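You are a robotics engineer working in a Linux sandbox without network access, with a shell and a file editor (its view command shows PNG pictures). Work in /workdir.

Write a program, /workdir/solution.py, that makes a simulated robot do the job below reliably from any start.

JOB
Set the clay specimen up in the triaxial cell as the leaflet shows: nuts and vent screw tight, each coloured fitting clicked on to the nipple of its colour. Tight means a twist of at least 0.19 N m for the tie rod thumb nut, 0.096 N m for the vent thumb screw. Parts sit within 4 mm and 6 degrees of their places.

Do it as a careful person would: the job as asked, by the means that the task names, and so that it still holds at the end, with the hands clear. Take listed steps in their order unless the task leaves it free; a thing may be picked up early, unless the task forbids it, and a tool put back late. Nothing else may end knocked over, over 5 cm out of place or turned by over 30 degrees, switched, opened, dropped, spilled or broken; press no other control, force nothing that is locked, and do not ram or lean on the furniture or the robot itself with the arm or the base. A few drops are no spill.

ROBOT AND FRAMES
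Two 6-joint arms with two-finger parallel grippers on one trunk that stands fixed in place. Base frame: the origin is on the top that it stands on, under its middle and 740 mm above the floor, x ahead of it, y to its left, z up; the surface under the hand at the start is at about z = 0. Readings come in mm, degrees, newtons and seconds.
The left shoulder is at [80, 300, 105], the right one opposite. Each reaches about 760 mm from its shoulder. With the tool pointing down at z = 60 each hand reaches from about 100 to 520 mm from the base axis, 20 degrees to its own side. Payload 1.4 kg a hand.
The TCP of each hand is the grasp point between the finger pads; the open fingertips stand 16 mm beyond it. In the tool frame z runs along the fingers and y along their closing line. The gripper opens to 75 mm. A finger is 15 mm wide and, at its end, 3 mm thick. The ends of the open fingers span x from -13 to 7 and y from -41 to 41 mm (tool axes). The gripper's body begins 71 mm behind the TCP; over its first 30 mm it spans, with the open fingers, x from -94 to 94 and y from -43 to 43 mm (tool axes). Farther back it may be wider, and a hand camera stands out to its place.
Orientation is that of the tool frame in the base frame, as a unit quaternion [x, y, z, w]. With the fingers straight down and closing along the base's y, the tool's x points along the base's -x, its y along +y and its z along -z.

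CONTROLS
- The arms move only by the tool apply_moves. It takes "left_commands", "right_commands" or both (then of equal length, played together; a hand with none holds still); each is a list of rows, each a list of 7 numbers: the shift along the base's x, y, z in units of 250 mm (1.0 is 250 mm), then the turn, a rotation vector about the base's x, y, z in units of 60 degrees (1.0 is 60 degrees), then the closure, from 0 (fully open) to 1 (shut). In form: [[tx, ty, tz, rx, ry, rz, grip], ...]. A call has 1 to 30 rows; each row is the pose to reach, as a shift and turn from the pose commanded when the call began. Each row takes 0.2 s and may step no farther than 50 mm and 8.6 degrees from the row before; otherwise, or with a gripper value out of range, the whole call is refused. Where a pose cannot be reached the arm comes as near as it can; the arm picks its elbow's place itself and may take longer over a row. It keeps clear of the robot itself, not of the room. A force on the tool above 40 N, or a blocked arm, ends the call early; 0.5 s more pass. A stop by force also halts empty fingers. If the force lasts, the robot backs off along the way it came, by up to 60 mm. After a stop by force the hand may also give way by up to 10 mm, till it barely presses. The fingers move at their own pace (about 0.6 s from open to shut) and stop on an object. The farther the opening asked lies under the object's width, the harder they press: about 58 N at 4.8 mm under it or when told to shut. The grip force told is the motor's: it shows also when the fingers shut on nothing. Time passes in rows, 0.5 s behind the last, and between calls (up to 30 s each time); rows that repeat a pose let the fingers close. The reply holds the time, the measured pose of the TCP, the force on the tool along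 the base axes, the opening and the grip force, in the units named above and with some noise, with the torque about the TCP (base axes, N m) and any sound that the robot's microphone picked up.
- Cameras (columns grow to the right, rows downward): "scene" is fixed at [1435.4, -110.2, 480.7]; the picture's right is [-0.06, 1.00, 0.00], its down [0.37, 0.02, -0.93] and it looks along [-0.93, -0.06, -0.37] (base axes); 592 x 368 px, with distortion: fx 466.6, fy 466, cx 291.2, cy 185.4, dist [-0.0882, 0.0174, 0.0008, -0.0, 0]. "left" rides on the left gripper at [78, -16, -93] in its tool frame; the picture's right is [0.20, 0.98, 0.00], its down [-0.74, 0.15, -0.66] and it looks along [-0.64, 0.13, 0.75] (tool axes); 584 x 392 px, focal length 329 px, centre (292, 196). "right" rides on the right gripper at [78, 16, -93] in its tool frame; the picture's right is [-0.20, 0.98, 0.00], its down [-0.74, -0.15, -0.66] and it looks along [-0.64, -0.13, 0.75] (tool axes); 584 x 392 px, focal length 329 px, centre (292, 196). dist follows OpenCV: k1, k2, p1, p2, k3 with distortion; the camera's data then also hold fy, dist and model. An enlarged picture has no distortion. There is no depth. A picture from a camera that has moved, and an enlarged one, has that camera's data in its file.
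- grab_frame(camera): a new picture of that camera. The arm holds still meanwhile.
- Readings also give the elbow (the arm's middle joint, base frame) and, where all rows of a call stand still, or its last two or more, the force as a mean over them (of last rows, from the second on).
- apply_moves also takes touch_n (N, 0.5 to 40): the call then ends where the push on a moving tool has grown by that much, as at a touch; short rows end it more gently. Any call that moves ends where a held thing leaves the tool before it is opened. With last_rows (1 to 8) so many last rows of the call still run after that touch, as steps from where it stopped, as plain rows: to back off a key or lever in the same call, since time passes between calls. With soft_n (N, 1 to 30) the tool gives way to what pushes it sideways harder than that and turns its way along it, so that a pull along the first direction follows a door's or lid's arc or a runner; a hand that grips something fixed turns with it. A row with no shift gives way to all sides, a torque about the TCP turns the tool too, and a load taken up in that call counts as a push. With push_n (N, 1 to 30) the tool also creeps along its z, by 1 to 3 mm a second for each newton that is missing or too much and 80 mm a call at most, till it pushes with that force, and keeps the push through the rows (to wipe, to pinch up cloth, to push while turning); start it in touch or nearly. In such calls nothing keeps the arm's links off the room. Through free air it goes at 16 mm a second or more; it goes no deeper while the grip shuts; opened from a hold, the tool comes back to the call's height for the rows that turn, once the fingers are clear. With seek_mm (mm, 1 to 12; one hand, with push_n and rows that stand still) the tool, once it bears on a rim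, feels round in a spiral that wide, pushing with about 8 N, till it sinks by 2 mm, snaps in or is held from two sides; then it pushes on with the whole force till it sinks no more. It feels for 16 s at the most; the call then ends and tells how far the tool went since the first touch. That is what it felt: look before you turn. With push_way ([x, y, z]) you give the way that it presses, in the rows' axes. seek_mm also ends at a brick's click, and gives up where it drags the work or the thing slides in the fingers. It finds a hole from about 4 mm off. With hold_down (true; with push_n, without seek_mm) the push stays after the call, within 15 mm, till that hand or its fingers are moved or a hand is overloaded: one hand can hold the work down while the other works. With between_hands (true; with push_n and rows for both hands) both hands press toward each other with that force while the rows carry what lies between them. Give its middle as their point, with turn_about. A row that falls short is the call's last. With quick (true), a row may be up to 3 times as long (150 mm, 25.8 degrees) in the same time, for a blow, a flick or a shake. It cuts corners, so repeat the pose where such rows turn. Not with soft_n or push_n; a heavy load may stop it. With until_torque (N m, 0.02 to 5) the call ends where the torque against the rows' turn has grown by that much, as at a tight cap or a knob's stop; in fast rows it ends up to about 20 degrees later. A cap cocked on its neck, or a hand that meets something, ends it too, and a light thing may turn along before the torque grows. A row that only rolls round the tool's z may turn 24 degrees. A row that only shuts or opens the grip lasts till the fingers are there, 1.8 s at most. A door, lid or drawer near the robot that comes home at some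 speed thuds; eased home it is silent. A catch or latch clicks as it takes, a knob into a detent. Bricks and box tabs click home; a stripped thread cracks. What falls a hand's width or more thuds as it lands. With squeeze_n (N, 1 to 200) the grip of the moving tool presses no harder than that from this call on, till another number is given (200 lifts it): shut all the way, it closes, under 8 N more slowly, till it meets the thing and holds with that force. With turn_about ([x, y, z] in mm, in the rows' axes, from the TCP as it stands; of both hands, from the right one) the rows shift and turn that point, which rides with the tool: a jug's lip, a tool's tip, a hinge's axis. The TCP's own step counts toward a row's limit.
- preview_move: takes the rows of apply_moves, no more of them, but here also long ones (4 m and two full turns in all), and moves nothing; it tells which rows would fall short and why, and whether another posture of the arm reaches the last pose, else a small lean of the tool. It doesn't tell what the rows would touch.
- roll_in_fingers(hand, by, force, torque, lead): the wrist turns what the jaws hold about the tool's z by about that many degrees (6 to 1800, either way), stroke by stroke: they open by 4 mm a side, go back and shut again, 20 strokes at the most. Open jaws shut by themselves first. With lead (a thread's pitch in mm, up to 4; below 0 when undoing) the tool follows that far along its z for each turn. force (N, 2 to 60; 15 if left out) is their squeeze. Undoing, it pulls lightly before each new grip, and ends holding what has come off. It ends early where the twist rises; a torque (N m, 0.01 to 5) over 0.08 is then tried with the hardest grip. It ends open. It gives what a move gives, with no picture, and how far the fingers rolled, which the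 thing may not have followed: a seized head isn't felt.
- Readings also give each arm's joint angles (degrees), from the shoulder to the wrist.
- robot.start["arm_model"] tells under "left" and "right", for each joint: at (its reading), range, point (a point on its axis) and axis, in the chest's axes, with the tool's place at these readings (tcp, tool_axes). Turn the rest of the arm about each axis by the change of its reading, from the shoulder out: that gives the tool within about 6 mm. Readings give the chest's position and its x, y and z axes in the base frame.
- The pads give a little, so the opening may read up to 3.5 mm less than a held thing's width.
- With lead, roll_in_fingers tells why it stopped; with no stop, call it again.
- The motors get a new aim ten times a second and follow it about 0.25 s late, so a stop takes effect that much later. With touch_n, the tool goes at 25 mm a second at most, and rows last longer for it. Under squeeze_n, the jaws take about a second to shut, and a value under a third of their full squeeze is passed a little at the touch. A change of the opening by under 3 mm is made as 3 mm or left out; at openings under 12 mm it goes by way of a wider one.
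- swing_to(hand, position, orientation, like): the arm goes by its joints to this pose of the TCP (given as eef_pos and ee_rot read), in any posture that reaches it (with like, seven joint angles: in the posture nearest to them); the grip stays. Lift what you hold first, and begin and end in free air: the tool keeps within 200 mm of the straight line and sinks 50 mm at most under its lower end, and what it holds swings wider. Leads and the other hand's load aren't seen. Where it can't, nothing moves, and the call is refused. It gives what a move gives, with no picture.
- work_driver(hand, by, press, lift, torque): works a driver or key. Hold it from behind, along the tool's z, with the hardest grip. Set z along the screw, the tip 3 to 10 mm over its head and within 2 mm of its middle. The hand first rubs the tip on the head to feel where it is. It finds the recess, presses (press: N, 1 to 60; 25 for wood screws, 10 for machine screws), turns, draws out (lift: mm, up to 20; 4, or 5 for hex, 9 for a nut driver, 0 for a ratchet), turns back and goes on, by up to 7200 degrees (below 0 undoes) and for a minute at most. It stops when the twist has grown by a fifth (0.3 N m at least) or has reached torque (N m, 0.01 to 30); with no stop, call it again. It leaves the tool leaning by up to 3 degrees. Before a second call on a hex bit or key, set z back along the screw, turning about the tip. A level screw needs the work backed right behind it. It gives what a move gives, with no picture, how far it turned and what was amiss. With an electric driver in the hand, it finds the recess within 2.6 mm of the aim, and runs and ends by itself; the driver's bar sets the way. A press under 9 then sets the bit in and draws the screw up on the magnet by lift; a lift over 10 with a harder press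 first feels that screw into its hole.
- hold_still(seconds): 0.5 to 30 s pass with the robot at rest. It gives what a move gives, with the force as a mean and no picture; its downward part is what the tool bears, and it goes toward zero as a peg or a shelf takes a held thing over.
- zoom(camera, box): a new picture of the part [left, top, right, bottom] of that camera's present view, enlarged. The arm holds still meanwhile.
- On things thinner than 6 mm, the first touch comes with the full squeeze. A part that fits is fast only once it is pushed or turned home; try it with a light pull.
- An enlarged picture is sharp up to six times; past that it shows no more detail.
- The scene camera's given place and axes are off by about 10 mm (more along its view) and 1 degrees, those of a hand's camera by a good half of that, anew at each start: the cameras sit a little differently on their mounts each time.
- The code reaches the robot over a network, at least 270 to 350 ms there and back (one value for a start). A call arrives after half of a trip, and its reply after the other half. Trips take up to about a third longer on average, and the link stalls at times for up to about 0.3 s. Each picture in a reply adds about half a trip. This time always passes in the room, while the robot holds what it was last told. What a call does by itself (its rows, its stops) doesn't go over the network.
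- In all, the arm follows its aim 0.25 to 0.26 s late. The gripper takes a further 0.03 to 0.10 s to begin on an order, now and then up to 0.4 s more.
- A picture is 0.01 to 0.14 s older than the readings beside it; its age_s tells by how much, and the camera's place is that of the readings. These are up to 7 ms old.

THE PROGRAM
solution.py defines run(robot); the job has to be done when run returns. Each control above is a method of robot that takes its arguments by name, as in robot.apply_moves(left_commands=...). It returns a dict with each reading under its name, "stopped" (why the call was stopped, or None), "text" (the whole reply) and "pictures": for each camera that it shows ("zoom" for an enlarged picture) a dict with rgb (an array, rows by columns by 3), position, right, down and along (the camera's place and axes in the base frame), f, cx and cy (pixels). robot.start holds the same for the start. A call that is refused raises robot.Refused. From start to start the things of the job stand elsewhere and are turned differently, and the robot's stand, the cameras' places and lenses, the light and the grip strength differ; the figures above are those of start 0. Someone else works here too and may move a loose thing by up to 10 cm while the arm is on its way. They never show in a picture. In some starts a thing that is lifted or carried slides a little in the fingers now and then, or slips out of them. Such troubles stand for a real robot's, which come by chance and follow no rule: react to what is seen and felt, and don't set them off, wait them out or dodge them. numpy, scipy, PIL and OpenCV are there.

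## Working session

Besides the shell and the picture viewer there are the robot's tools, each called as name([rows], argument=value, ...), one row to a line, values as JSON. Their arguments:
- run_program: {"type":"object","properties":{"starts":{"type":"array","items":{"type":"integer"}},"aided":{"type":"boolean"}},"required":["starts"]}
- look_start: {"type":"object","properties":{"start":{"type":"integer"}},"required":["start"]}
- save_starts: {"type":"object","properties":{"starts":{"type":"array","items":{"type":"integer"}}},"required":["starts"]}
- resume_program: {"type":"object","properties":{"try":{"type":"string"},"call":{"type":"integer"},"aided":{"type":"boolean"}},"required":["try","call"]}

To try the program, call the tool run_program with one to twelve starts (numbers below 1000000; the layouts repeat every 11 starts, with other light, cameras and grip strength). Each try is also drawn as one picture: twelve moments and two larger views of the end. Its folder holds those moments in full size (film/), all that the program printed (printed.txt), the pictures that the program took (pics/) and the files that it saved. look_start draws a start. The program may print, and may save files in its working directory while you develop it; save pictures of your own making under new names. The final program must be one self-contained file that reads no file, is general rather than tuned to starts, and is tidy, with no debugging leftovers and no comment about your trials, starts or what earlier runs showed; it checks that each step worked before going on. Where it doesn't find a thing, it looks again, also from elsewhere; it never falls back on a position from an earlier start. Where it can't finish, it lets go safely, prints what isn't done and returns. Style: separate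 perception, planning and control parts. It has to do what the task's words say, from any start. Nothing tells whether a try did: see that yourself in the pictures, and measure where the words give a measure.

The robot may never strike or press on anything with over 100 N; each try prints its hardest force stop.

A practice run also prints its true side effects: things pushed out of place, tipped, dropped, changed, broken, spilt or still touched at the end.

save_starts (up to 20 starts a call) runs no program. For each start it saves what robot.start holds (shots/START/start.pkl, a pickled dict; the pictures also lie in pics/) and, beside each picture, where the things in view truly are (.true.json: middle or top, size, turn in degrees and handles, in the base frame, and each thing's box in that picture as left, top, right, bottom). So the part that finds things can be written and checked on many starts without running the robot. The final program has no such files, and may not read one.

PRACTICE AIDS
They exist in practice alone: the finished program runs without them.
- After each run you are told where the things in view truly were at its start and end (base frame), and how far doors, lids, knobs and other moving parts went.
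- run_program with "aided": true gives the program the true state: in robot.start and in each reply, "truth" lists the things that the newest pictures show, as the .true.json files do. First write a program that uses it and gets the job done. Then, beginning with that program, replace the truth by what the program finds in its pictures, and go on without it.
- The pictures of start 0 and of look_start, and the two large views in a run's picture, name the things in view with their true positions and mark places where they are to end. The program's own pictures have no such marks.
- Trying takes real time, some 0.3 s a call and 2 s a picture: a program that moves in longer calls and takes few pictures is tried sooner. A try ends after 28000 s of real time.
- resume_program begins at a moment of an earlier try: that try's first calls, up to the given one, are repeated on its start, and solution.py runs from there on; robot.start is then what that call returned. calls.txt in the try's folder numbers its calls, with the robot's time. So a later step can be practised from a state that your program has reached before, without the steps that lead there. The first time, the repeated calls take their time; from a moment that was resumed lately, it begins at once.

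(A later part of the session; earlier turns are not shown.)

```bash
cd /workdir; cat src/j_job.py
```

```text
# =====================================================================================
# The job, in the leaflet's order
# =====================================================================================
TRIES = 6
MISHAPS = (Trouble, ArithmeticError, LookupError, TypeError, ValueError, cv2.error)  # a fit or a plan may break down, too


class Job(Skills):
    """The steps. Each can be begun again after a trouble."""

    def __init__(self, robot):
        super().__init__(robot)
        self.seated, self.unseen, self.rest_home, self.failures = {}, [], None, 0

    def steps(self):
        rods = range(len(RODS))
        return [
            ('finding the parts', self.find_parts),
            *((f'calibrating the {arm.side} arm', self.calibrate, arm) for arm in (self.right, self.left)),
            ('finding the hidden parts', self.find_hidden),
            *((f'the {colour} fitting', self.connect, colour) for colour in ('red', 'blue', 'yellow')),
            ('setting the chamber aside', self.park, 'chamber'),
            ('setting the specimen aside', self.park_specimen),
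            ('setting the loading pad aside', self.park_pad),
            ('the lower disc', self.pile_disc, PEDESTAL_TOP),
            ('the specimen', self.pile, 'specimen', PEDESTAL_TOP + 8),
            ('the upper disc', self.pile_disc, PEDESTAL_TOP + 84),
            ('the loading pad', self.pile, 'pad', PEDESTAL_TOP + 92),
            ('putting the disc rest back', self.return_rest),
            ('the chamber', self.set_chamber),
            ('the head', self.set_head),
            *((f'washer {rod + 1}', self.set_washer, rod) for rod in rods),
            *(step for rod in rods for step in ((f'starting nut {rod + 1}', self.start_nut, rod),
                                                (f'running nut {rod + 1} down', self.run_nut, rod))),
            ('tightening the nuts', self.tighten_nuts),
            ('starting the vent screw', self.start_vent),
            ('running the vent screw down', self.run_vent),
            ('tightening the vent screw', self.tighten_vent),
            ('the ram', self.set_ram),
        ]

    def carry_out(self, step, *arguments):
        """Tries a step till it works; after every second trouble with a new grip."""
        for self.failures in range(TRIES):
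            try:
                return step(*arguments)
            except MISHAPS as trouble:
                if self.failures == TRIES - 1:
                    raise
                with suppress(*MISHAPS):
                    self.stop_watching()
                    for arm in (self.right, self.left):
                        if arm.load and (self.failures % 2 or isinstance(trouble, BadHold)):
                            self.put_back(arm)

    def seat(self, at, **how):
        return Seat(Pose(None, at), self.plan.named('base'), **how)

    def top(self):
        return self.plan.named('base').pose((0, 0, ROD_TOP - 8))

    def watch_top(self):
        """After repeated troubles the left arm stays away, as it may be what hinders the right one."""
        if self.failures % 3 < 2:
            self.watch(self.top())

    def bring(self, arm, name, seat):
        """Has the arm hold a loose part of this name, gripped so that it can go to the seat."""
        if arm.load is None:
            loose = [body for body in self.sight.bodies if body.name == name and body not in self.seated.values()]
            loose = [body for body in loose if body.lost] or loose
            body = loose[0] if len(loose) == 1 else max(loose, key=lambda body: self.plan.grip(arm, body, [seat])[0])
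            self.fetch(arm, body, lambda: self.plan.grip(arm, body, [seat]))
        return arm.load

    def install(self, name, seat, put, height=3.0):
        """Has `put` take a part to its seat, unless one has got there before, and looks whether it is there."""
        def on_seat(part):
            off = part.pose.pos - seat.pose.pos
            stands = part is not arm.load and not part.lost and not part.tipped
            turned = seat.keyed and abs(wrap(part.pose.yaw - seat.pose.yaw)) > 6 * DEG
            return part.name == name and stands and not turned and norm(off[:2]) < 3.3 and abs(off[2]) < height

        arm = self.right
        body = next(filter(on_seat, self.sight.bodies), None) or put(name, seat)
        doubt = spread(1.5, (1, 1, 0.5 * body.shape.turns))
        for _ in range(2):
            if self.look(arm, body.middle, np.clip(body.shape.extent + 25, 50, 95), body, doubt):
                break
            arm.line(raised(arm.pose, 15, 10))
        else:
            try:
                self.find_again(arm, body)
            except Trouble:
                body.lost = False
                self.unseen.append(name)
        if not on_seat(body):
            body.lost = True
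            raise Trouble(f'the {name} is not on its seat')
        self.seated[name, tuple(seat.local.pos)] = body

    def occupant(self, name, seat):
        return self.seated[name, tuple(seat.local.pos)]

    def find_parts(self):
        """Surveys the table. The hands may hide the base, so they are lifted for another try."""
        if self.failures:
            for arm in self.plan.arms:
                arm.line(raised(arm.pose, 10, 30))
        self.sight.survey(self.plan.arms)
        self.plan.mark_table()
        self.insist(not self.plan.named('base').lost, 'the cell base')

    def find_hidden(self):
        for body in self.sight.bodies:
            if body.lost and body.name != 'leaflet':
                self.find_again(self.left if body.name in NIPPLES else self.right, body)
        self.plan.mark_table()
        self.rest_home = self.plan.named('rest').pose

    def calibrate(self, arm):
        """Learns an arm's errors from pictures of the base out of different postures."""
        arm.model = ArmModel(arm.side)
        arm.locate()
        arm.model.learn(arm.joints, arm.factors, arm.read, np.linalg.inv(spread((4, 4, 2), 100)))
        shots = []
        for posture in self.plan.calibration(arm):
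            self.travel(arm, posture, 35, 42)
            arm.pause(0.5)
            shots.append((self.sight.hand_view(arm), arm.joints, arm.slack))
        self.insist(self.sight.learn_mount(arm, [view for view, _, _ in shots]), 'a finger')
        self.insist(self.sight.learn_arm(arm, shots) >= 4, 'the cell base')
        self.stand_aside(arm)

    def connect(self, colour):
        arm, seat = self.left, self.seat((*NIPPLES[colour], NIPPLE_FOOT), way=((0, -2), (0, 35)))
        if colour not in self.seated:
            body, mouth = self.bring(arm, colour, seat), NIPPLE_TOP - NIPPLE_FOOT
            tool = self.way_to(arm, seat)
            self.go(arm, tool(mouth + 20))
            self.check_hold(arm)
            self.insert(arm, seat, tool, mouth, 55)
            self.descend(arm, tool, 2)
            self.click(arm, tool)
            self.seated[colour] = body
        if arm.load:
            self.leave(arm, seat)
        if len(self.seated) == len(NIPPLES):
            self.stand_aside(arm)

    def park(self, name, spots=None):
        """Stands a part where it is not in the way, or on the best of the spots that a function gives."""
        arm, body = self.right, self.plan.named(name)
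        spots = spots or (lambda: self.plan.parking(arm, body))
        if arm.load is None:
            seat = self.fetch(arm, body, lambda: self.plan.grip(arm, body, spots()))
        else:
            seats = self.plan.parking(arm, body)
            seat = seats[self.failures % len(seats)]
        self.stand(arm, seat)
        self.plan.parked.append(body)

    def park_specimen(self):
        """Leaves it where it is, if it is in nothing's way there and can go straight to the pedestal."""
        arm, body = self.right, self.plan.named('specimen')
        if (self.failures or self.plan.off_lanes(arm, body, body.pose.pos[None])[0] < 60
                or self.plan.grip(arm, body, [self.pile_seat(PEDESTAL_TOP + 8)])[0] < 0.45):
            self.park('specimen')

    def park_pad(self):
        """Frees the post by which the rest is slid."""
        arm, pad = self.right, self.plan.named('pad')
        if arm.load is not pad:
            if pad.at_home and self.plan.reach(arm, pad) < 0.15 + 0.1 * self.failures:
                self.swing_rest()
            if arm.load:
                self.put_back(arm)
        self.park('pad')

    def swing_rest(self):
        """Hooks the ram behind the rest, where the fingers do not reach, and swings its near end in."""
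        arm, rest = self.right, self.plan.named('rest')
        self.bring(arm, 'ram', Seat(self.plan.named('ram').pose))
        self.go(arm, raised(self.plan.hook(arm, rest)[0][0], 25, 40))
        self.check_hold(arm)
        self.insist(self.look(arm, rest.pose((70, -10, 15)), 70, rest, spread((1, 1, 0), (0, 0, 1))), 'the disc rest')
        path, goal = self.plan.hook(arm, rest)
        arm.line(raised(path[0], 0, 16), 6)
        for up in (16, 16, 14, 12, 10, 8, 6, 4, 2, 0):
            arm.steer(raised(path[0], 0, up))
        arm.follow(arm.postures(path), 4)
        arm.line(raised(arm.pose, -8, 40), 10)
        rest.place(goal)
        self.relocate(rest)

    def relocate(self, rest):
        if not self.look(self.right, rest.pose((35, 0, 15)), 90, rest, spread((4, 4, 0), (0, 0, 4))):
            self.find_again(self.right, rest)

    def slide_rest(self, choose):
        arm, rest, post = self.right, self.plan.named('rest'), Pose(None, HOLDS['rest'].at)
        goal = self.fetch(arm, rest, choose)
        path = [between(rest.pose @ post, goal @ post, share) @ (arm.held @ post).inverse()
                for share in np.linspace(0, 1, 16)[1:]]
        try:
            arm.follow(arm.postures(path), 6, hold=1)
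            arm.settle(path[-1], 2.0, 3)
        finally:
            if arm.load:
                self.release(arm, Seat(goal), 18)
        arm.line(raised(arm.pose, 12, 36), 10)
        self.relocate(rest)

    def return_rest(self):
        rest = self.plan.named('rest')
        if np.any(np.greater(apart(rest.pose, self.rest_home), (25, 14))):
            self.slide_rest(lambda: self.plan.slide_back(self.right, rest, self.rest_home))
        if np.any(np.greater(apart(rest.pose, self.rest_home), (43, 24))):
            raise Trouble('the disc rest is not back in its place')

    def pile_disc(self, height):
        arm, rest = self.right, self.plan.named('rest')
        hardest = min((self.plan.reach(arm, disc) for disc in rest.family(self.sight.bodies)[1:]), default=np.inf)
        if arm.load is None and hardest < 0.3 + 0.2 * self.failures:
            self.slide_rest(lambda: self.plan.slide_in(arm, rest))
        self.pile('disc', height)

    def pile_seat(self, height):
        return self.seat((0, 0, height), way=((0, -2), (0, 12), (50, 20), (105, 22)), gate=210)

    def pile(self, name, height):
        self.install(name, self.pile_seat(height), self.put_on_pile)

    def put_on_pile(self, name, seat):
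        self.bring(self.right, name, seat)
        return self.stack(self.right, seat)

    def set_chamber(self):
        seat = self.seat((0, 0, PLATE_TOP), way=((0, 0), (0, 40), (0, ROD_TOP - PLATE_TOP + 21)))
        self.install('chamber', seat, self.put_chamber)

    def put_chamber(self, name, seat):
        arm, clear, mouth = self.right, ROD_TOP - PLATE_TOP + 16, SPIGOT_TOP - PLATE_TOP
        self.bring(arm, name, seat)
        tool = self.way_to(arm, seat)
        self.go(arm, tool(clear))
        self.watch_top()
        arm.settle(tool(clear), 1.5)
        if self.eye:
            self.insist(self.look(arm, self.top() + 25 * UP, 110), 'the cell')
        arm.settle(tool(clear - 3), 1.5)
        for up in np.arange(clear - 10, mouth + 12, -8):
            arm.steer(tool(up), 0.3)
            self.check_free(arm, tool(up))
        self.insert(arm, seat, tool, mouth, 90)
        self.bear_down(arm, tool, 6, 5.5)
        return self.leave(arm, seat)

    def set_head(self):
        height = PLATE_TOP + CHAMBER_HEIGHT
        self.install('head', self.seat((0, 0, height), way=((0, 0), (0, ROD_TOP - height + 18)), keyed=True), self.put_head)

    def put_head(self, name, seat):
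        arm, head, lever = self.right, self.plan.named(name), (25, 25, 58)
        if arm.load is None and self.plan.grip(arm, head, [seat])[0] < 0.2:
            self.park(name, lambda: self.plan.stopovers(arm, head, seat))
        tool = self.start_on(name, seat, ROD_TOP - seat.local.pos[2], 90, lever)
        self.descend(arm, tool, 0, lever=lever)
        self.bear_down(arm, tool, 2)
        return self.leave(arm, seat)

    def start_on(self, name, seat, mouth, half=45, lever=(8, 8, 3)):
        """Fetches a part and starts it on the rods or in its hole; gives its way."""
        arm = self.right
        self.bring(arm, name, seat)
        tool = self.way_to(arm, seat)
        self.go(arm, tool(mouth + 17))
        self.watch_top()
        self.check_hold(arm)
        self.insert(arm, seat, tool, mouth, half, lever)
        return tool

    def rod_seat(self, rod, height):
        return self.seat((*RODS[rod], height), way=((0, 18), (0, ROD_TOP - height + 18)))

    def set_washer(self, rod):
        self.install('washer', self.rod_seat(rod, HEAD_TOP), self.put_washer)

    def put_washer(self, name, seat):
        arm, mouth = self.right, ROD_TOP - HEAD_TOP
        tool = self.start_on(name, seat, mouth)
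        self.descend(arm, tool, 5)
        seen = self.look(arm, seat.pose.pos + 8 * UP, 45)
        if not seen or norm(arm.miss(tool(5)) * (1, 1, 0.6)) > 4:
            arm.line(tool(mouth + 14), 6)
            raise BadHold('the washer is not on its rod')
        body = self.release(arm, seat)
        body.place(seat.pose)
        arm.line(raised(arm.pose, 0, 36), 10)
        return body

    def put_screw(self, name, seat):
        """Starts a nut or the vent screw and turns it a little under a light push, so that its thread takes."""
        arm, (mouth, height) = self.right, THREADS[name][:2]
        tool, foot = self.start_on(name, seat, mouth), seat.pose.pos
        self.descend(arm, tool, height)
        with suppress(Stopped):
            arm.press(tool(height), 2.5)
            poses = [tool(height).turned(turn * DEG * UP, foot) for turn in self.plan.free_turn(arm, tool(height), foot)]
            arm.play([arm.pressing(pose, 2.5) for pose in poses])
            arm.press(poses[-1], 0)
        return self.leave(arm, seat, height)

    def start_nut(self, rod):
        self.install('nut', self.rod_seat(rod, NUT_SEAT), self.put_screw, 11)

    def run_nut(self, rod):
        """A nut that bears on the head before the others are near it would tip the head."""
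        seat = self.rod_seat(rod, NUT_SEAT)
        self.run_down(self.right, self.occupant('nut', seat), seat, 0.5)

    def tighten_all(self, screws):
        """Goes round the screws until each is tight within the few degrees by which the hand gives."""
        for give in (0, 26, 34, 42, 50):
            turns = []
            for body in screws:
                turns.append(self.tighten(self.right, body))
                self.rise_from(self.right, body)
            if max(turns) < give:
                return
        raise Trouble(f'the {screws[0].name} does not stay tight')

    def tighten_nuts(self):
        self.tighten_all([self.occupant('nut', self.rod_seat(rod, NUT_SEAT)) for rod in (2, 1, 0)])

    def vent_seat(self):
        return self.seat((*VENT_HOLE, HEAD_TOP - 8), way=((0, 3), (0, 28)))

    def start_vent(self):
        self.install('vent screw', self.vent_seat(), self.put_screw, 7.5)

    def run_vent(self):
        self.run_down(self.right, self.plan.named('vent screw'), self.vent_seat(), 0.1)

    def tighten_vent(self):
        self.tighten_all([self.plan.named('vent screw')])

    def set_ram(self):
        self.install('ram', self.seat((0, 0, RAM_FOOT), way=((0, 0), (0, BOSS_MOUTH - RAM_FOOT + 18))), self.put_ram)

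    def put_ram(self, name, seat):
        arm, tool = self.right, self.start_on(name, seat, BOSS_MOUTH - RAM_FOOT)
        self.descend(arm, tool, 0)
        self.bear_down(arm, tool, 1.5)
        return self.leave(arm, seat)

    def withdraw(self):
        """Puts down whatever is still in a hand, and takes both arms out of the way."""
        for arm in (self.right, self.left):
            with suppress(*MISHAPS):
                if arm.load:
                    self.put_back(arm)
            with suppress(*MISHAPS):
                if arm.load:
                    self.stand(arm, self.plan.parking(arm, arm.load)[0], np.inf)
            with suppress(*MISHAPS):
                self.stand_aside(arm)


def run(robot):
    job = Job(robot)
    steps = job.steps()
    for done, (_, *step) in enumerate(steps):
        try:
            job.carry_out(*step)
        except MISHAPS as trouble:
            print(f'Stopped: {trouble}. Not done:', ', '.join(name for name, *_ in steps[done:]))
            break
    job.withdraw()
    if job.unseen:
        print('Put in place, but not seen there afterwards:', ', '.join(job.unseen))
```

```bash
cd /workdir; cat src/i_skills.py
```

```text
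# =====================================================================================
# Control: picking, placing, fitting and screwing
# =====================================================================================
CARRYING_PACE = 22.0  # millimetres a row


class Skills:
    """What the two arms can do, by the planner's choices and checked by sight and touch."""

    def __init__(self, robot):
        self.left, self.right = Arm(robot, 'left'), Arm(robot, 'right')
        self.sight = Sight(robot)
        self.plan = Planner(self.sight.bodies, (self.left, self.right))
        self.eye = None  # the left arm, while its camera watches the cell from the side

    def travel(self, arm, goal, margin=16, pace=36):
        """Takes an arm to a posture, round the things and the other arm."""
        for _ in range(3):
            if self.plan.surroundings(arm).gap(arm.posture, 10) < (4 if arm.load else 9):
                arm.line(raised(arm.pose, 5, 14))
        arm.forget()
        route, other = self.plan.route(arm, goal, margin), self.plan.other(arm)
        if route is None and np.abs(other.posture - self.plan.aside(other)).max() > 5:
            self.stand_aside(other)
            route = self.plan.route(arm, goal, margin)
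        if route is None:
            raise Trouble(f'there is no free way for the {arm.side} arm')
        self.eye = None if arm is self.eye else self.eye
        arm.resync()
        arm.follow(route, CARRYING_PACE if arm.load else pace, hold=1)

    def go(self, arm, pose):
        arm.forget()
        self.travel(arm, arm.posture_for(pose))

    def stand_aside(self, arm):
        self.travel(arm, self.plan.aside(arm), 30, 42)

    def watch(self, point):
        """Has the left hand's camera watch a point from the side, where it can."""
        posture = None if self.eye else self.plan.side_view(self.left, point)
        if posture is not None:
            try:
                self.left.grip(FULL_OPENING, hold=1)
                self.travel(self.left, posture, 25)
            except Trouble:
                return self.stand_aside(self.left)
            self.left.pause(1.5)
            self.sight.place_hand(self.left)
            self.eye = self.left

    def stop_watching(self):
        if self.eye:
            self.stand_aside(self.eye)

    def look(self, arm, point, half, target=None, doubt=STANDING):
        arm.pause(0.7)
        watched = self.eye and self.eye is not arm and point[2] > 150
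        return self.sight.look(arm, point, half, target, doubt, self.eye if watched else None)

    def find_again(self, arm, body):
        """Looks for a body from one viewpoint after another, first nearby and then all over the table."""
        body.lost, last = True, body.pose.pos
        self.stop_watching()
        for looker, point, turn, reach in self.plan.tour(arm, last):
            with suppress(Trouble):
                if LIKELY < self.search_from(looker, body, point, turn, reach) <= FOUND:
                    self.search_from(looker, body, body.pose.pos, 25, 50)
            if not body.lost:
                return None if looker is arm else self.stand_aside(looker)
        raise Trouble(f'the {body.name} is not to be seen anywhere')

    def search_from(self, arm, body, point, turn, reach):
        """Looks towards a point, turned by an angle, for a body within reach of it; gives the merit of the find."""
        if arm.load is None:
            arm.grip(FULL_OPENING, hold=1)
        turns = turn + np.array([0, 15, -15, 30, -30])
        posture = next(self.plan.viewpoints(arm, point * (1, 1, 0), turns, (260, 340, 420, 500)), None)
        if posture is not None:
            self.travel(arm, posture, 25)
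        arm.pause(0.7)
        area = np.clip((point[:2] - reach, point[:2] + reach), *TABLE_AREA)
        return self.sight.search(arm, body, area, self.plan.arms)

    def fetch(self, arm, body, choose):
        """Picks a body up by the grip that `choose` plans, and gives the goal that was planned with it."""
        self.stop_watching()
        for attempt in range(4):
            if attempt or body.lost:
                self.find_again(arm, body)
            _, grip, goal = choose()
            if grip and self.pick(arm, grip):
                return goal
            if not grip and (body.tipped or attempt and HOLDS[body.name].lift):
                self.make_handy(arm, body)
        raise Trouble(f'the {body.name} could not be gripped')

    def make_handy(self, arm, body):
        """Has either arm move a part that has strayed to where this one can use it."""
        places = self.plan.handy_places(arm, body)
        _, grip, place, helper = max(((*self.plan.grip(helper, body, places, True), helper) for helper in self.plan.arms),
                                     key=lambda choice: choice[0] * (2 if choice[-1] is arm else 1))
        try:
            if grip and self.pick(helper, grip):
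                self.stand(helper, place)
        finally:
            if helper.load:
                self.put_back(helper)
            if helper is not arm:
                self.stand_aside(helper)

    def pick(self, arm, grip):
        taken, lift = self.close_on(arm, grip), HOLDS[grip.body.name].lift
        if taken and lift:
            arm.line(raised(arm.pose, 0, lift), 10, hold=1)
            self.check_hold(arm)
        return taken

    def close_on(self, arm, grip):
        body, hold = grip.body, HOLDS[grip.body.name]
        arm.grip(grip.opening, hold=2)
        self.go(arm, grip.tool(1))
        doubt = level_spread(body, (2.5, 2.5, 0.3), 1.5)
        point = grip.point if body.shape.extent > 75 else body.middle
        if not self.look(arm, point, np.clip(body.shape.extent + 25, 45, 90), body, doubt):
            return False
        arm.follow(arm.postures([grip.tool(share) for share in (0.9, 0.7, 0.5, 0.3, 0.1)]), 8)
        if arm.settle(grip.tool()) < 4:
            arm.grip(0, hold.squeeze, hold=6)
            if max(hold.width - 4.5, 1.2) < arm.opening < hold.width + 2:
                body.place(grip.squared)
                arm.take(body, grip.point)
                return True
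            arm.grip(grip.opening)
        arm.line(grip.tool(1))
        return False

    def check_hold(self, arm):
        """Looks how the load lies in the fingers."""
        self.sight.in_hand(arm)
        shift, turn = apart(arm.grasp.local, arm.first_grasp)
        if shift > 10 or turn > 20:
            raise BadHold(f'the {arm.load.name} has slid far in the fingers')

    def way_to(self, arm, seat):
        """A function that gives the tool's pose with the load a given way above and before its seat."""
        azimuth = self.plan.azimuth(arm, seat)
        return lambda up, back=0.0: seat.tool(arm.held, azimuth, back, up)

    @staticmethod
    def lower(arm, tool):
        """Brings the load down from a few millimetres up till it barely touches, as a push would shift it."""
        arm.line(tool(7), 6)
        arm.settle(tool(6))
        for up in (4.5, 3, 2, 1, 0.2, -0.5):
            arm.steer(tool(up), 0.4 * (up > 1.5))
            if up < 2.5 and arm.miss(tool(up))[2] < -2.2:
                break

    @staticmethod
    def check_seated(arm, tool, within):
        """Gives how far the load stands proud of its seat. Fingertips that reach below it may land there first."""
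        proud = -arm.miss(tool(0))[2]
        if proud > within + max(arm.load.pose.pos[2] - arm.pose(CORNER)[2], 0):
            raise Trouble(f'the {arm.load.name} does not go down on its seat')
        return proud

    def bear_down(self, arm, tool, force, within=4.0):
        """Presses the load on to its seat, and takes its weight off the arm."""
        arm.press(tool(max(-arm.miss(tool(0))[2] - 1.5, 0)), force)
        proud, arm.weight = self.check_seated(arm, tool, within), 0.0
        arm.press(tool(proud - 1), 0)

    @staticmethod
    def release(arm, seat, spread_by=12.0):
        """Opens the fingers from a load that is on its seat."""
        body = arm.part_with(seat.parent)
        body.place(seat.landing(body.pose))
        arm.grip(arm.width + spread_by)
        return body

    @staticmethod
    def rise_from(arm, body):
        arm.line(raised(arm.pose, 0, body.shape.bounds[1][2] - HOLDS[body.name].low + 20), 10)

    def leave(self, arm, seat, height=0.0):
        """Lets go of a load that its guide holds this high over its seat, and lifts the hand clear."""
        body = self.release(arm, seat, 14)
        body.place(upright(seat.pose.pos + height * UP, body.pose.yaw))
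        self.rise_from(arm, body)
        return body

    def stand(self, arm, seat, within=14.0):
        """Stands the load on the table, whose height is less sure far from the cell."""
        tool = self.way_to(arm, seat)
        self.go(arm, tool(24))
        self.sight.in_hand(arm)
        self.lower(arm, tool)
        self.bear_down(arm, tool, 1.5, within)
        self.rise_from(arm, self.release(arm, seat, 18))

    def put_back(self, arm):
        """Takes the load back to its holder, or else to where it came from or to a free place."""
        body, seats = arm.load, []
        if HOLDS[body.name].depth:
            with suppress(Trouble):
                self.put_in_holder(arm)
        else:
            seats = [arm.origin] * (not isinstance(arm.origin, Bed)) + self.plan.parking(arm, body, 2)
        for seat in seats + [arm.origin] * isinstance(arm.origin, Bed):
            if arm.load:
                with suppress(Trouble):
                    self.stand(arm, seat)

    def put_in_holder(self, arm):
        home, depth = arm.load.home, HOLDS[arm.load.name].depth
        holder = Seat(home.local, home.parent, way=((0, 0), (0, depth + 24)))
        tool = self.way_to(arm, holder)
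        self.go(arm, tool(depth + 17))
        self.sight.in_hand(arm)
        self.insert(arm, holder, tool, depth)
        self.descend(arm, tool, 0)
        self.bear_down(arm, tool, 1.5)
        self.leave(arm, holder)

    def stack(self, arm, seat):
        """Takes the load in between two rods, sets it down and draws the hand out again."""
        tool, rails = self.way_to(arm, seat), np.array([-60.0, 0, -60])
        self.go(arm, tool(11, 85))
        self.check_hold(arm)
        arm.settle(tool(10, 85), 1.5)
        self.insist(self.look(arm, seat.pose.pos - 45 * ahead(arm.pose), 95), 'the cell')
        for back in (85, 85, *range(80, -1, -8)):
            arm.steer(tool(10, back), point=rails)
        self.insist(self.look(arm, seat.pose.pos + 10 * UP, 60), 'the cell')
        self.lower(arm, tool)
        proud, arm.weight = self.check_seated(arm, tool, 4.8), 0.0
        arm.steer(tool(proud - 1), 0)
        start = arm.pose
        body = self.release(arm, seat, HOLDS[arm.load.name].width + 2.5 - arm.width)
        for back, up in ((2, 3), (5, 6), (9, 9), (15, 12), (22, 15), (30, 18), (40, 18), (50, 18)):
            arm.steer(raised(start, back, up))
        arm.line(raised(start, 105, 22))
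        return body

    def insert(self, arm, seat, tool, mouth, half=45, lever=(8, 8, 3)):
        """Starts the load on to or into its counterpart, which it meets `mouth` over the seat."""
        def sunk():
            miss = arm.miss(tool(mouth))
            return miss[2] > 2.2 and norm(miss[:2]) < 3.5

        for _ in range(4):
            for up in (10, 8, 8):
                arm.steer(tool(mouth + up), lever=lever)
            self.insist(self.look(arm, seat.pose.pos + (mouth + 5) * UP, half), 'the cell')
            for up in (7, 6, 5, 4, 3, 2, 1, 0, -1, -2, -3, -4.5, -6):
                arm.steer(tool(mouth + up), 0.4 * (up > 1), lever)
                self.check_free(arm, tool(mouth + up))
                if up < -2 and sunk():
                    return
            if self.feel_for_hole(arm, tool(mouth), sunk, 0.8 if seat.keyed else 6):
                return
            arm.line(tool(mouth + 12), 6, hold=2)
            if arm.load.name in THREADS and arm.miss(tool(mouth + 12))[2] > 8:
                return  # its thread holds it
        raise Trouble(f'the {arm.load.name} does not go on')

    @staticmethod
    def check_free(arm, pose):
        if norm(arm.miss(pose)) > 15:
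            raise Trouble(f'the {arm.load.name} is caught on its way down')

    @staticmethod
    def feel_for_hole(arm, pose, sunk, twist):
        """Rubs the load round in widening circles, turning it to and fro, till it sinks."""
        for radius in (0, 1.5, 2.5, 3.5, 4.5):
            arm.play([arm.pressing(pose.turned(twist * DEG * np.sin(3 * angle) * UP, pose(arm.point))
                                   .shifted(radius * heading(angle)), 2.0) for angle in np.linspace(0, 2 * np.pi, 19)])
            if sunk():
                return True
        return False

    @staticmethod
    def descend(arm, tool, to, step=6.0, lever=(8, 8, 3)):
        """Slides the load down along what guides it."""
        arm.push, start = np.zeros(6), -arm.miss(tool(0))[2]
        for up in np.linspace(start, to, 2 + int(abs(start - to) / step))[1:]:
            arm.steer(tool(up), 0, lever)

    @staticmethod
    def click(arm, tool):
        """Presses the load home with harder and harder pushes, and tries it with a light pull."""
        arm.heard = ''
        for force in (16, 21, 26, 31, 37, 44):
            with suppress(Stopped):
                arm.press(tool(2), 10)
                light, rows = (arm.aim, arm.push), arm.paced([arm.pressing(tool(2), force)], 25)
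                arm.push = light[1]
                arm.play(rows + rows[-1:] * 2 + rows[-2::-1] + [light[0]])
            heard = 'snap' in arm.heard or 'click' in arm.heard
            if heard:
                break
        risen = 0.0 if heard else np.inf
        with suppress(Stopped):
            arm.press(tool(0), 0)
            arm.press(tool(0), -3, hold=2)
            risen = -arm.miss(tool(0))[2]
            arm.press(tool(0), 0)
        if risen > (6 if heard else 1.5):
            raise Trouble(f'the {arm.load.name} fitting does not click on')

    @staticmethod
    def swing(arm, body, tilt, start, end, step, force=0.0):
        """Aims that turn the hand about a screw's axis from one azimuth to another."""
        corner = body.pose.pos + HOLDS[body.name].low * UP
        azimuths = np.linspace(start, end, 1 + int(np.ceil(abs(end - start) / step)))[1:]
        arm.bias = np.zeros(6)
        return [arm.pressing(tool_at(corner, azimuth, tilt), force) for azimuth in azimuths]

    def straddle(self, arm, body):
        """Brings the open fingers round a screw, at the start of its widest stroke, which it gives."""
        arc = self.plan.arc(arm, body)
        if arc is None:
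            raise Trouble(f'there is no room to turn the {body.name}')
        grip = Grip(body, arc[2], arc[0])
        arm.grip(HOLDS[body.name].width + 13, hold=2)
        self.go(arm, grip.tool(0.8))
        self.gauge(arm, body)
        arm.follow(arm.postures([grip.tool(share) for share in (0.7, 0.5, 0.3, 0.1)]), 8)
        arm.settle(grip.tool(), 1.2)
        return arc

    def gauge(self, arm, body):
        self.insist(self.look(arm, body.middle, 45, body, spread((0.3, 0.3, 1.5), 0)), f'the {body.name}')

    def run_down(self, arm, body, seat, leave):
        """Turns a screw down, stroke by stroke, till it is `leave` millimetres from its seat."""
        tilt, low, high = self.straddle(arm, body)
        width, drop = HOLDS[body.name].width, THREADS[body.name].pitch * (high - low) / 360
        pinch, stalls = 2.8, 0
        while stalls < 4:
            height = body.pose.pos[2] - seat.pose.pos[2]
            strokes = min(4, int((height - leave) / drop + 0.5))
            if strokes < 1:
                return self.rise_from(arm, body)
            for done in range(0, strokes, 2):
                count = min(strokes - done, 2)
                turn, back = (self.swing(arm, body, tilt, *ends, 22) for ends in ((high, low), (low, high)))
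                rows = back[-1:] + turn + turn[-1:] * 2 + back + back[-1:]
                closures = [closure_for(width - pinch)] * (len(turn) + 2) + [closure_for(width + 13)] * (len(back) + 2)
                arm.play(rows * count, closures * count, quick=True)
                body.local = body.local.shifted(-count * drop * UP)
            self.gauge(arm, body)
            if height - (body.pose.pos[2] - seat.pose.pos[2]) < 0.3 * strokes * drop:
                if height < 1.2:
                    return self.rise_from(arm, body)
                pinch, stalls = pinch + 0.6, stalls + 1
        raise Trouble(f'the {body.name} does not run down its thread')

    def tighten(self, arm, body):
        """Turns a screw till the robot stops for the twist that it takes; gives the angle turned till then."""
        (tilt, low, high), thread = self.straddle(arm, body), THREADS[body.name]
        for stroke in range(12):
            arm.grip(0, thread.squeeze, hold=5)
            try:
                rows = self.swing(arm, body, tilt, high, low, 6)
                arm.play(rows + rows[-1:], until_torque=thread.tight + TWIST_TO_SPARE)
            except Stopped as stop:
                if 'torque' in str(stop):
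                    return stroke * (high - low) + abs(wrap(bearing(ahead(arm.pose)) / DEG - high, 360))
                raise
            finally:
                arm.grip(HOLDS[body.name].width + 13, hold=2)
            arm.play(self.swing(arm, body, tilt, low, high, 7.5))
        raise Trouble(f'the {body.name} does not get tight')

    @staticmethod
    def insist(seen, what):
        if not seen:
            raise Trouble(f'{what} is not seen where it should be')
```

```bash
cd /workdir; cat src/b_parts.py
```

```text
# =====================================================================================
# The parts. Each has its origin at the middle of its foot and z along its axis.
# =====================================================================================
PLATE_TOP, SPIGOT_TOP, PEDESTAL_TOP, ROD_TOP = 22.0, 29.0, 38.0, 198.0
RODS = [58.0 * heading(a * DEG)[:2] for a in (90, 210, 330)]
NIPPLES = {'yellow': (52.0, -102.0), 'blue': (0.0, -102.0), 'red': (-52.0, -102.0)}
NIPPLE_FOOT, NIPPLE_TOP = 26.5, 39.5
VENT_HOLE = (0.0, -33.0)
HEAD_THICK, BOSS_TOP = 13.0, 35.0
CHAMBER_HEIGHT = 142.0
HEAD_TOP = PLATE_TOP + CHAMBER_HEIGHT + HEAD_THICK
NUT_SEAT = HEAD_TOP + 3
RAM_FOOT, BOSS_MOUTH = PEDESTAL_TOP + 108, HEAD_TOP - HEAD_THICK + BOSS_TOP
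FITTING_HEIGHT = {'yellow': 50.0, 'blue': 34.0, 'red': 34.0}
FLAT_TOP = {'base': PLATE_TOP, 'tray': 8.0, 'rest': 8.0, 'head': HEAD_THICK}

# What the base and the two boards carry, and where.
CARRIED = {
    'base': [('rods', (0, 0, 0))],
    'rest': [('disc', (-70, 0, 16)), ('disc', (0, 0, 16)), ('pad', (70, 0, 16))],
    'tray': [*(('nut', (x, 0, 8)) for x in (-60, 0, 60)), *(('washer', (x, -70, 17.3)) for x in (-60, 0, 60)),
             ('ram', (120, 0, 8)), ('vent screw', (120, -70, 12.5))],
}

# Logarithms of red over green, blue over green and brightness, each less that of the table.
COLOURS = {
    'table': (0, 0, 0), 'glass': (-0.03, 0.06, -0.25), 'grey': (0.12, 0.09, 0.05), 'white': (0.14, 0.05, 0.35),
    'steel': (0.12, 0.03, -0.1), 'dark': (0.11, 0.08, -0.85), 'wood': (0.3, -0.26, 0.03), 'brass': (0.28, -0.46, -0.48),
    'clay': (0.6, -0.18, -0.88), 'red': (1.05, -0.02, -0.7), 'blue': (-0.3, 0.52, -0.5),
    'yellow': (0.24, -1.08, -0.35), 'paper': (0.14, 0.04, 0.14),
}


def base_shape():
    """The cell's base, with its origin under the pedestal and the nipples towards -y."""
    shape = Shape().box((-79.7, -135.0, 0), (79.7, 79.7, PLATE_TOP))
    shape.drum(38.2, PLATE_TOP, SPIGOT_TOP - 2, rims=(True, False))
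    shape.drum(18.8, SPIGOT_TOP, PEDESTAL_TOP - 0.3)
    for colour, at in NIPPLES.items():
        shape.rim(15.1, PLATE_TOP, at).drum(8.9, PLATE_TOP, NIPPLE_FOOT - 0.2, at)
        shape.drum(3.8, NIPPLE_FOOT, NIPPLE_TOP - 1.2, at, rims=(False, True))
        shape.paint(colour, ring(12.5, PLATE_TOP + 0.5, at, 6))
    shape.paint('grey', grid((-70, 70), (-70, 0, 70), PLATE_TOP + 0.5))
    return shape.paint('grey', grid((-26, 26), (-125, -70), PLATE_TOP + 0.5)).paint('blue', ring(32, SPIGOT_TOP))


def rods_shape():
    shape = Shape()
    for at in RODS:
        shape.drum(3.85, PLATE_TOP, ROD_TOP - 0.3, at, rims=(True, False))
    return shape


def head_shape():
    shape = Shape(turns=True).drum(69.8, 0.2, HEAD_THICK - 0.2).drum(14.9, HEAD_THICK, BOSS_TOP - 0.3)
    shape.rim(6.1, BOSS_TOP).rim(3.1, HEAD_THICK, VENT_HOLE)
    for at in RODS:
        shape.rim(4.45, HEAD_THICK, at)
    shape.paint('blue', ring(62, HEAD_THICK, count=12)).paint('blue', ring(44, HEAD_THICK))
    return shape.paint('brass', column(24, 28))


def fitting_shape(colour):
    top = FITTING_HEIGHT[colour] - 1.4
    shape = Shape().drum(10.5, 0.2, 14.4).drum(10.5, 15.4, top)
    shape.drum(8.9, top, top + 1.4, rims=(False, True), outline=False)
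    return shape.paint(colour, column(20, top - 2)).paint(colour, ring(8, top - 2, count=6) + ring(8, 19, count=6))


def chamber_shape():
    shape = Shape(opaque=False).drum(45.0, 0, CHAMBER_HEIGHT, bore=39.0).rim(39.0, 0).rim(39.0, CHAMBER_HEIGHT)
    return shape.paint('glass', ring(40, 0)).paint('glass', ring(40, 35)).paint('glass', ring(40, 75))


def tray_shape():
    """The board that carries the washers, nuts, ram and vent screw, with its origin amid the nuts."""
    shape = Shape().box((-88.0, -100.0, 0), (150.0, 30.0, 8.0))
    shape.drum(16.0, 8, 38, (120, 0)).drum(14.0, 8, 19.7, (120, -70))
    return shape.paint('wood', grid((-82, -30, 30, 90, 144), (-94, -35, 24), 8))


def leaflet_shape():
    """The leaning board and the room over its foot, with its face towards -y."""
    corners = [(x, y, z) for x in (-210, 210) for y, z in ((-92, 0), (55, 265), (68, 265), (96, 0))]
    shape = Shape().block(corners)
    shape.lines = [(np.array(corners[a], float), np.array(corners[b], float))
                   for a, b in ((0, 1), (4, 5), (0, 4), (1, 5), (0, 3))]
    shape.paint('paper', [(x, -92 + 0.555 * z, z) for x in (-200, -70, 70, 200) for z in (8, 130, 255)])
    shape.paint('paper', grid(np.linspace(-200, 200, 6), -88, 8)).paint('paper', grid(-202, (-20, 30, 80), 0))
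    return shape.paint('table', grid(np.linspace(-200, 200, 6), -112, 0)).paint('table', grid(-228, (-85, -30, 30, 85), 0))


def rest_shape():
    shape = Shape().box((-100, -30, 0), (100, 30, 8))
    for x in (-70, 0, 70):
        shape.drum(13.0, 8, 16, (x, 0), rims=(True, False))
    return shape.paint('wood', grid((-95, -35, 35, 95), (-24, 24), 8))


SHAPES = {
    'base': base_shape(),
    'rods': rods_shape(),
    'head': head_shape(),
    'chamber': chamber_shape(),
    'disc': Shape().drum(18.9, 0.1, 7.9).paint('grey', ring(14, 8)),
    'specimen': Shape().drum(18.9, 0.2, 75.8).paint('clay', ring(16, 3) + ring(16, 38) + ring(16, 76)),
    'pad': Shape().drum(18.9, 0.2, 13.5).drum(10.7, 13.5, 15.8, rims=(False, True)).paint('white', ring(16, 13.5)),
    'washer': Shape().drum(10.8, 0.1, 2.9).rim(4.7, 3.0).paint('steel', ring(8, 3)),
    'nut': (Shape().drum(13.15, 6.1, 15.5).drum(8.0, 0.1, 6.1, rims=(True, False)).rim(4.4, 16.0)
            .paint('brass', ring(10, 15.5))),
    'ram': Shape().drum(6.0, 0, 76.0, rims=(False, False)).drum(11.0, 76.0, 89.8).paint('steel', column(45, 89)),
    'vent screw': (Shape().drum(6.0, 8.0, 34.0, rims=(False, False)).drum(10.85, 34.0, 44.8)
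                   .paint('dark', ring(8, 44.8))),
    'rest': rest_shape(),
    'leaflet': leaflet_shape(),
    'trunk': Shape().drum(50, 0, 45).drum(24, 45, 900, rims=(False, False), outline=False),
    'arm foot': Shape().drum(95, 0, 5).drum(48, 0, 150).paint('dark', ring(48, 50)),
    'tray': tray_shape(),
    **{colour: fitting_shape(colour) for colour in NIPPLES},
}

# The angles in degrees between its axis and the vertical at which a part that has fallen may come to rest.
LEANS = {'specimen': (90,), 'pad': (90, 180), 'nut': (90, 180), 'ram': (86.2,), 'vent screw': (79.4, 180),
         **{colour: (90, 180) for colour in NIPPLES}}


def resting(shape, lean):
    """A part's pose at such an angle, in an upright frame under its middle."""
    if not lean:
        return Pose()
    rot = rot_y(lean * DEG)
    lowest = min(z * rot[2, 2] - radius * rot[0, 2] for _, _, radius, *ends, _ in shape.drums for z in ends)
    return Pose(rot, (-rot[0, 2] * shape.middle[2], 0, -lowest))


class Hold(NamedTuple):
    """How a kind of part is gripped."""
    low: float        # height of the pads' lower corners over the part's foot
    width: float      # what lies between the pads
    opening: float
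    squeeze: float    # newtons
    weight: float     # kilograms
    tilts: tuple      # of the tool from straight down, in degrees, the best first
    lift: float = 23.0
    off: float = 0.0  # from the part's axis to the grip, along the closing line
    at: tuple = (0.0, 0.0, 0.0)  # where that axis is
    depth: float = 0.0           # by which the part is in or on its holder at first
    waist: float = 0.0           # where along its axis it is gripped when it has tipped over


FULL_SQUEEZE = 200.0
HOLDS = {
    **{colour: Hold(height - 24, 20.8, 40, FULL_SQUEEZE, 0.03, (20, 24, 28, 32, 36, 40, 44, 48), waist=height - 10)
       for colour, height in FITTING_HEIGHT.items()},
    'chamber': Hold(129, 9, 28, FULL_SQUEEZE, 0.27, (55, 59, 51), off=42),
    'specimen': Hold(50, 38, 56, 6, 0.16, (55, 51, 47, 59, 43), waist=42),
    'disc': Hold(2.2, 38, 54, 15, 0.02, (43, 45, 47, 49, 51, 41, 38)),
    'pad': Hold(6, 38, 54, 15, 0.03, (43, 46, 48, 50, 52, 40, 37), waist=12),
    'rest': Hold(9.5, 26, 44, 25, 0.0, (44, 47, 49, 51, 52, 40), 0, at=(70.0, 0.0, 0.0)),
    'head': Hold(16, 30, 50, FULL_SQUEEZE, 0.5, (48, 50, 45, 52, 42, 54)),
    'washer': Hold(-3, 21.6, 36, 20, 0.0, (38, 34, 42), 27, depth=6),
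    'nut': Hold(6.5, 26.3, 42, 20, 0.02, (42, 45, 38, 34, 48, 30), waist=13.5),
    'vent screw': Hold(35.5, 20.5, 40, 20, 0.02, (45, 41, 49, 37, 33), 28, depth=7.2, waist=42),
    'ram': Hold(78.5, 22, 40, 25, 0.1, (45, 49, 41, 53, 37), 50, depth=30, waist=85),
}


class Thread(NamedTuple):
    """How a nut or screw goes on. Heights are those of its foot over its seat."""
    mouth: float    # where it meets its counterpart
    start: float    # where the thread takes
    pitch: float
    tight: float    # newton metres that the job asks for
    squeeze: float  # newtons with which the fingers give that twist without slipping


THREADS = {'nut': Thread(ROD_TOP - NUT_SEAT, 7.0, 1.25, 0.19, FULL_SQUEEZE), 'vent screw': Thread(8.0, 5.8, 1.0, 0.096, 40)}
TWIST_TO_SPARE = 0.08
```

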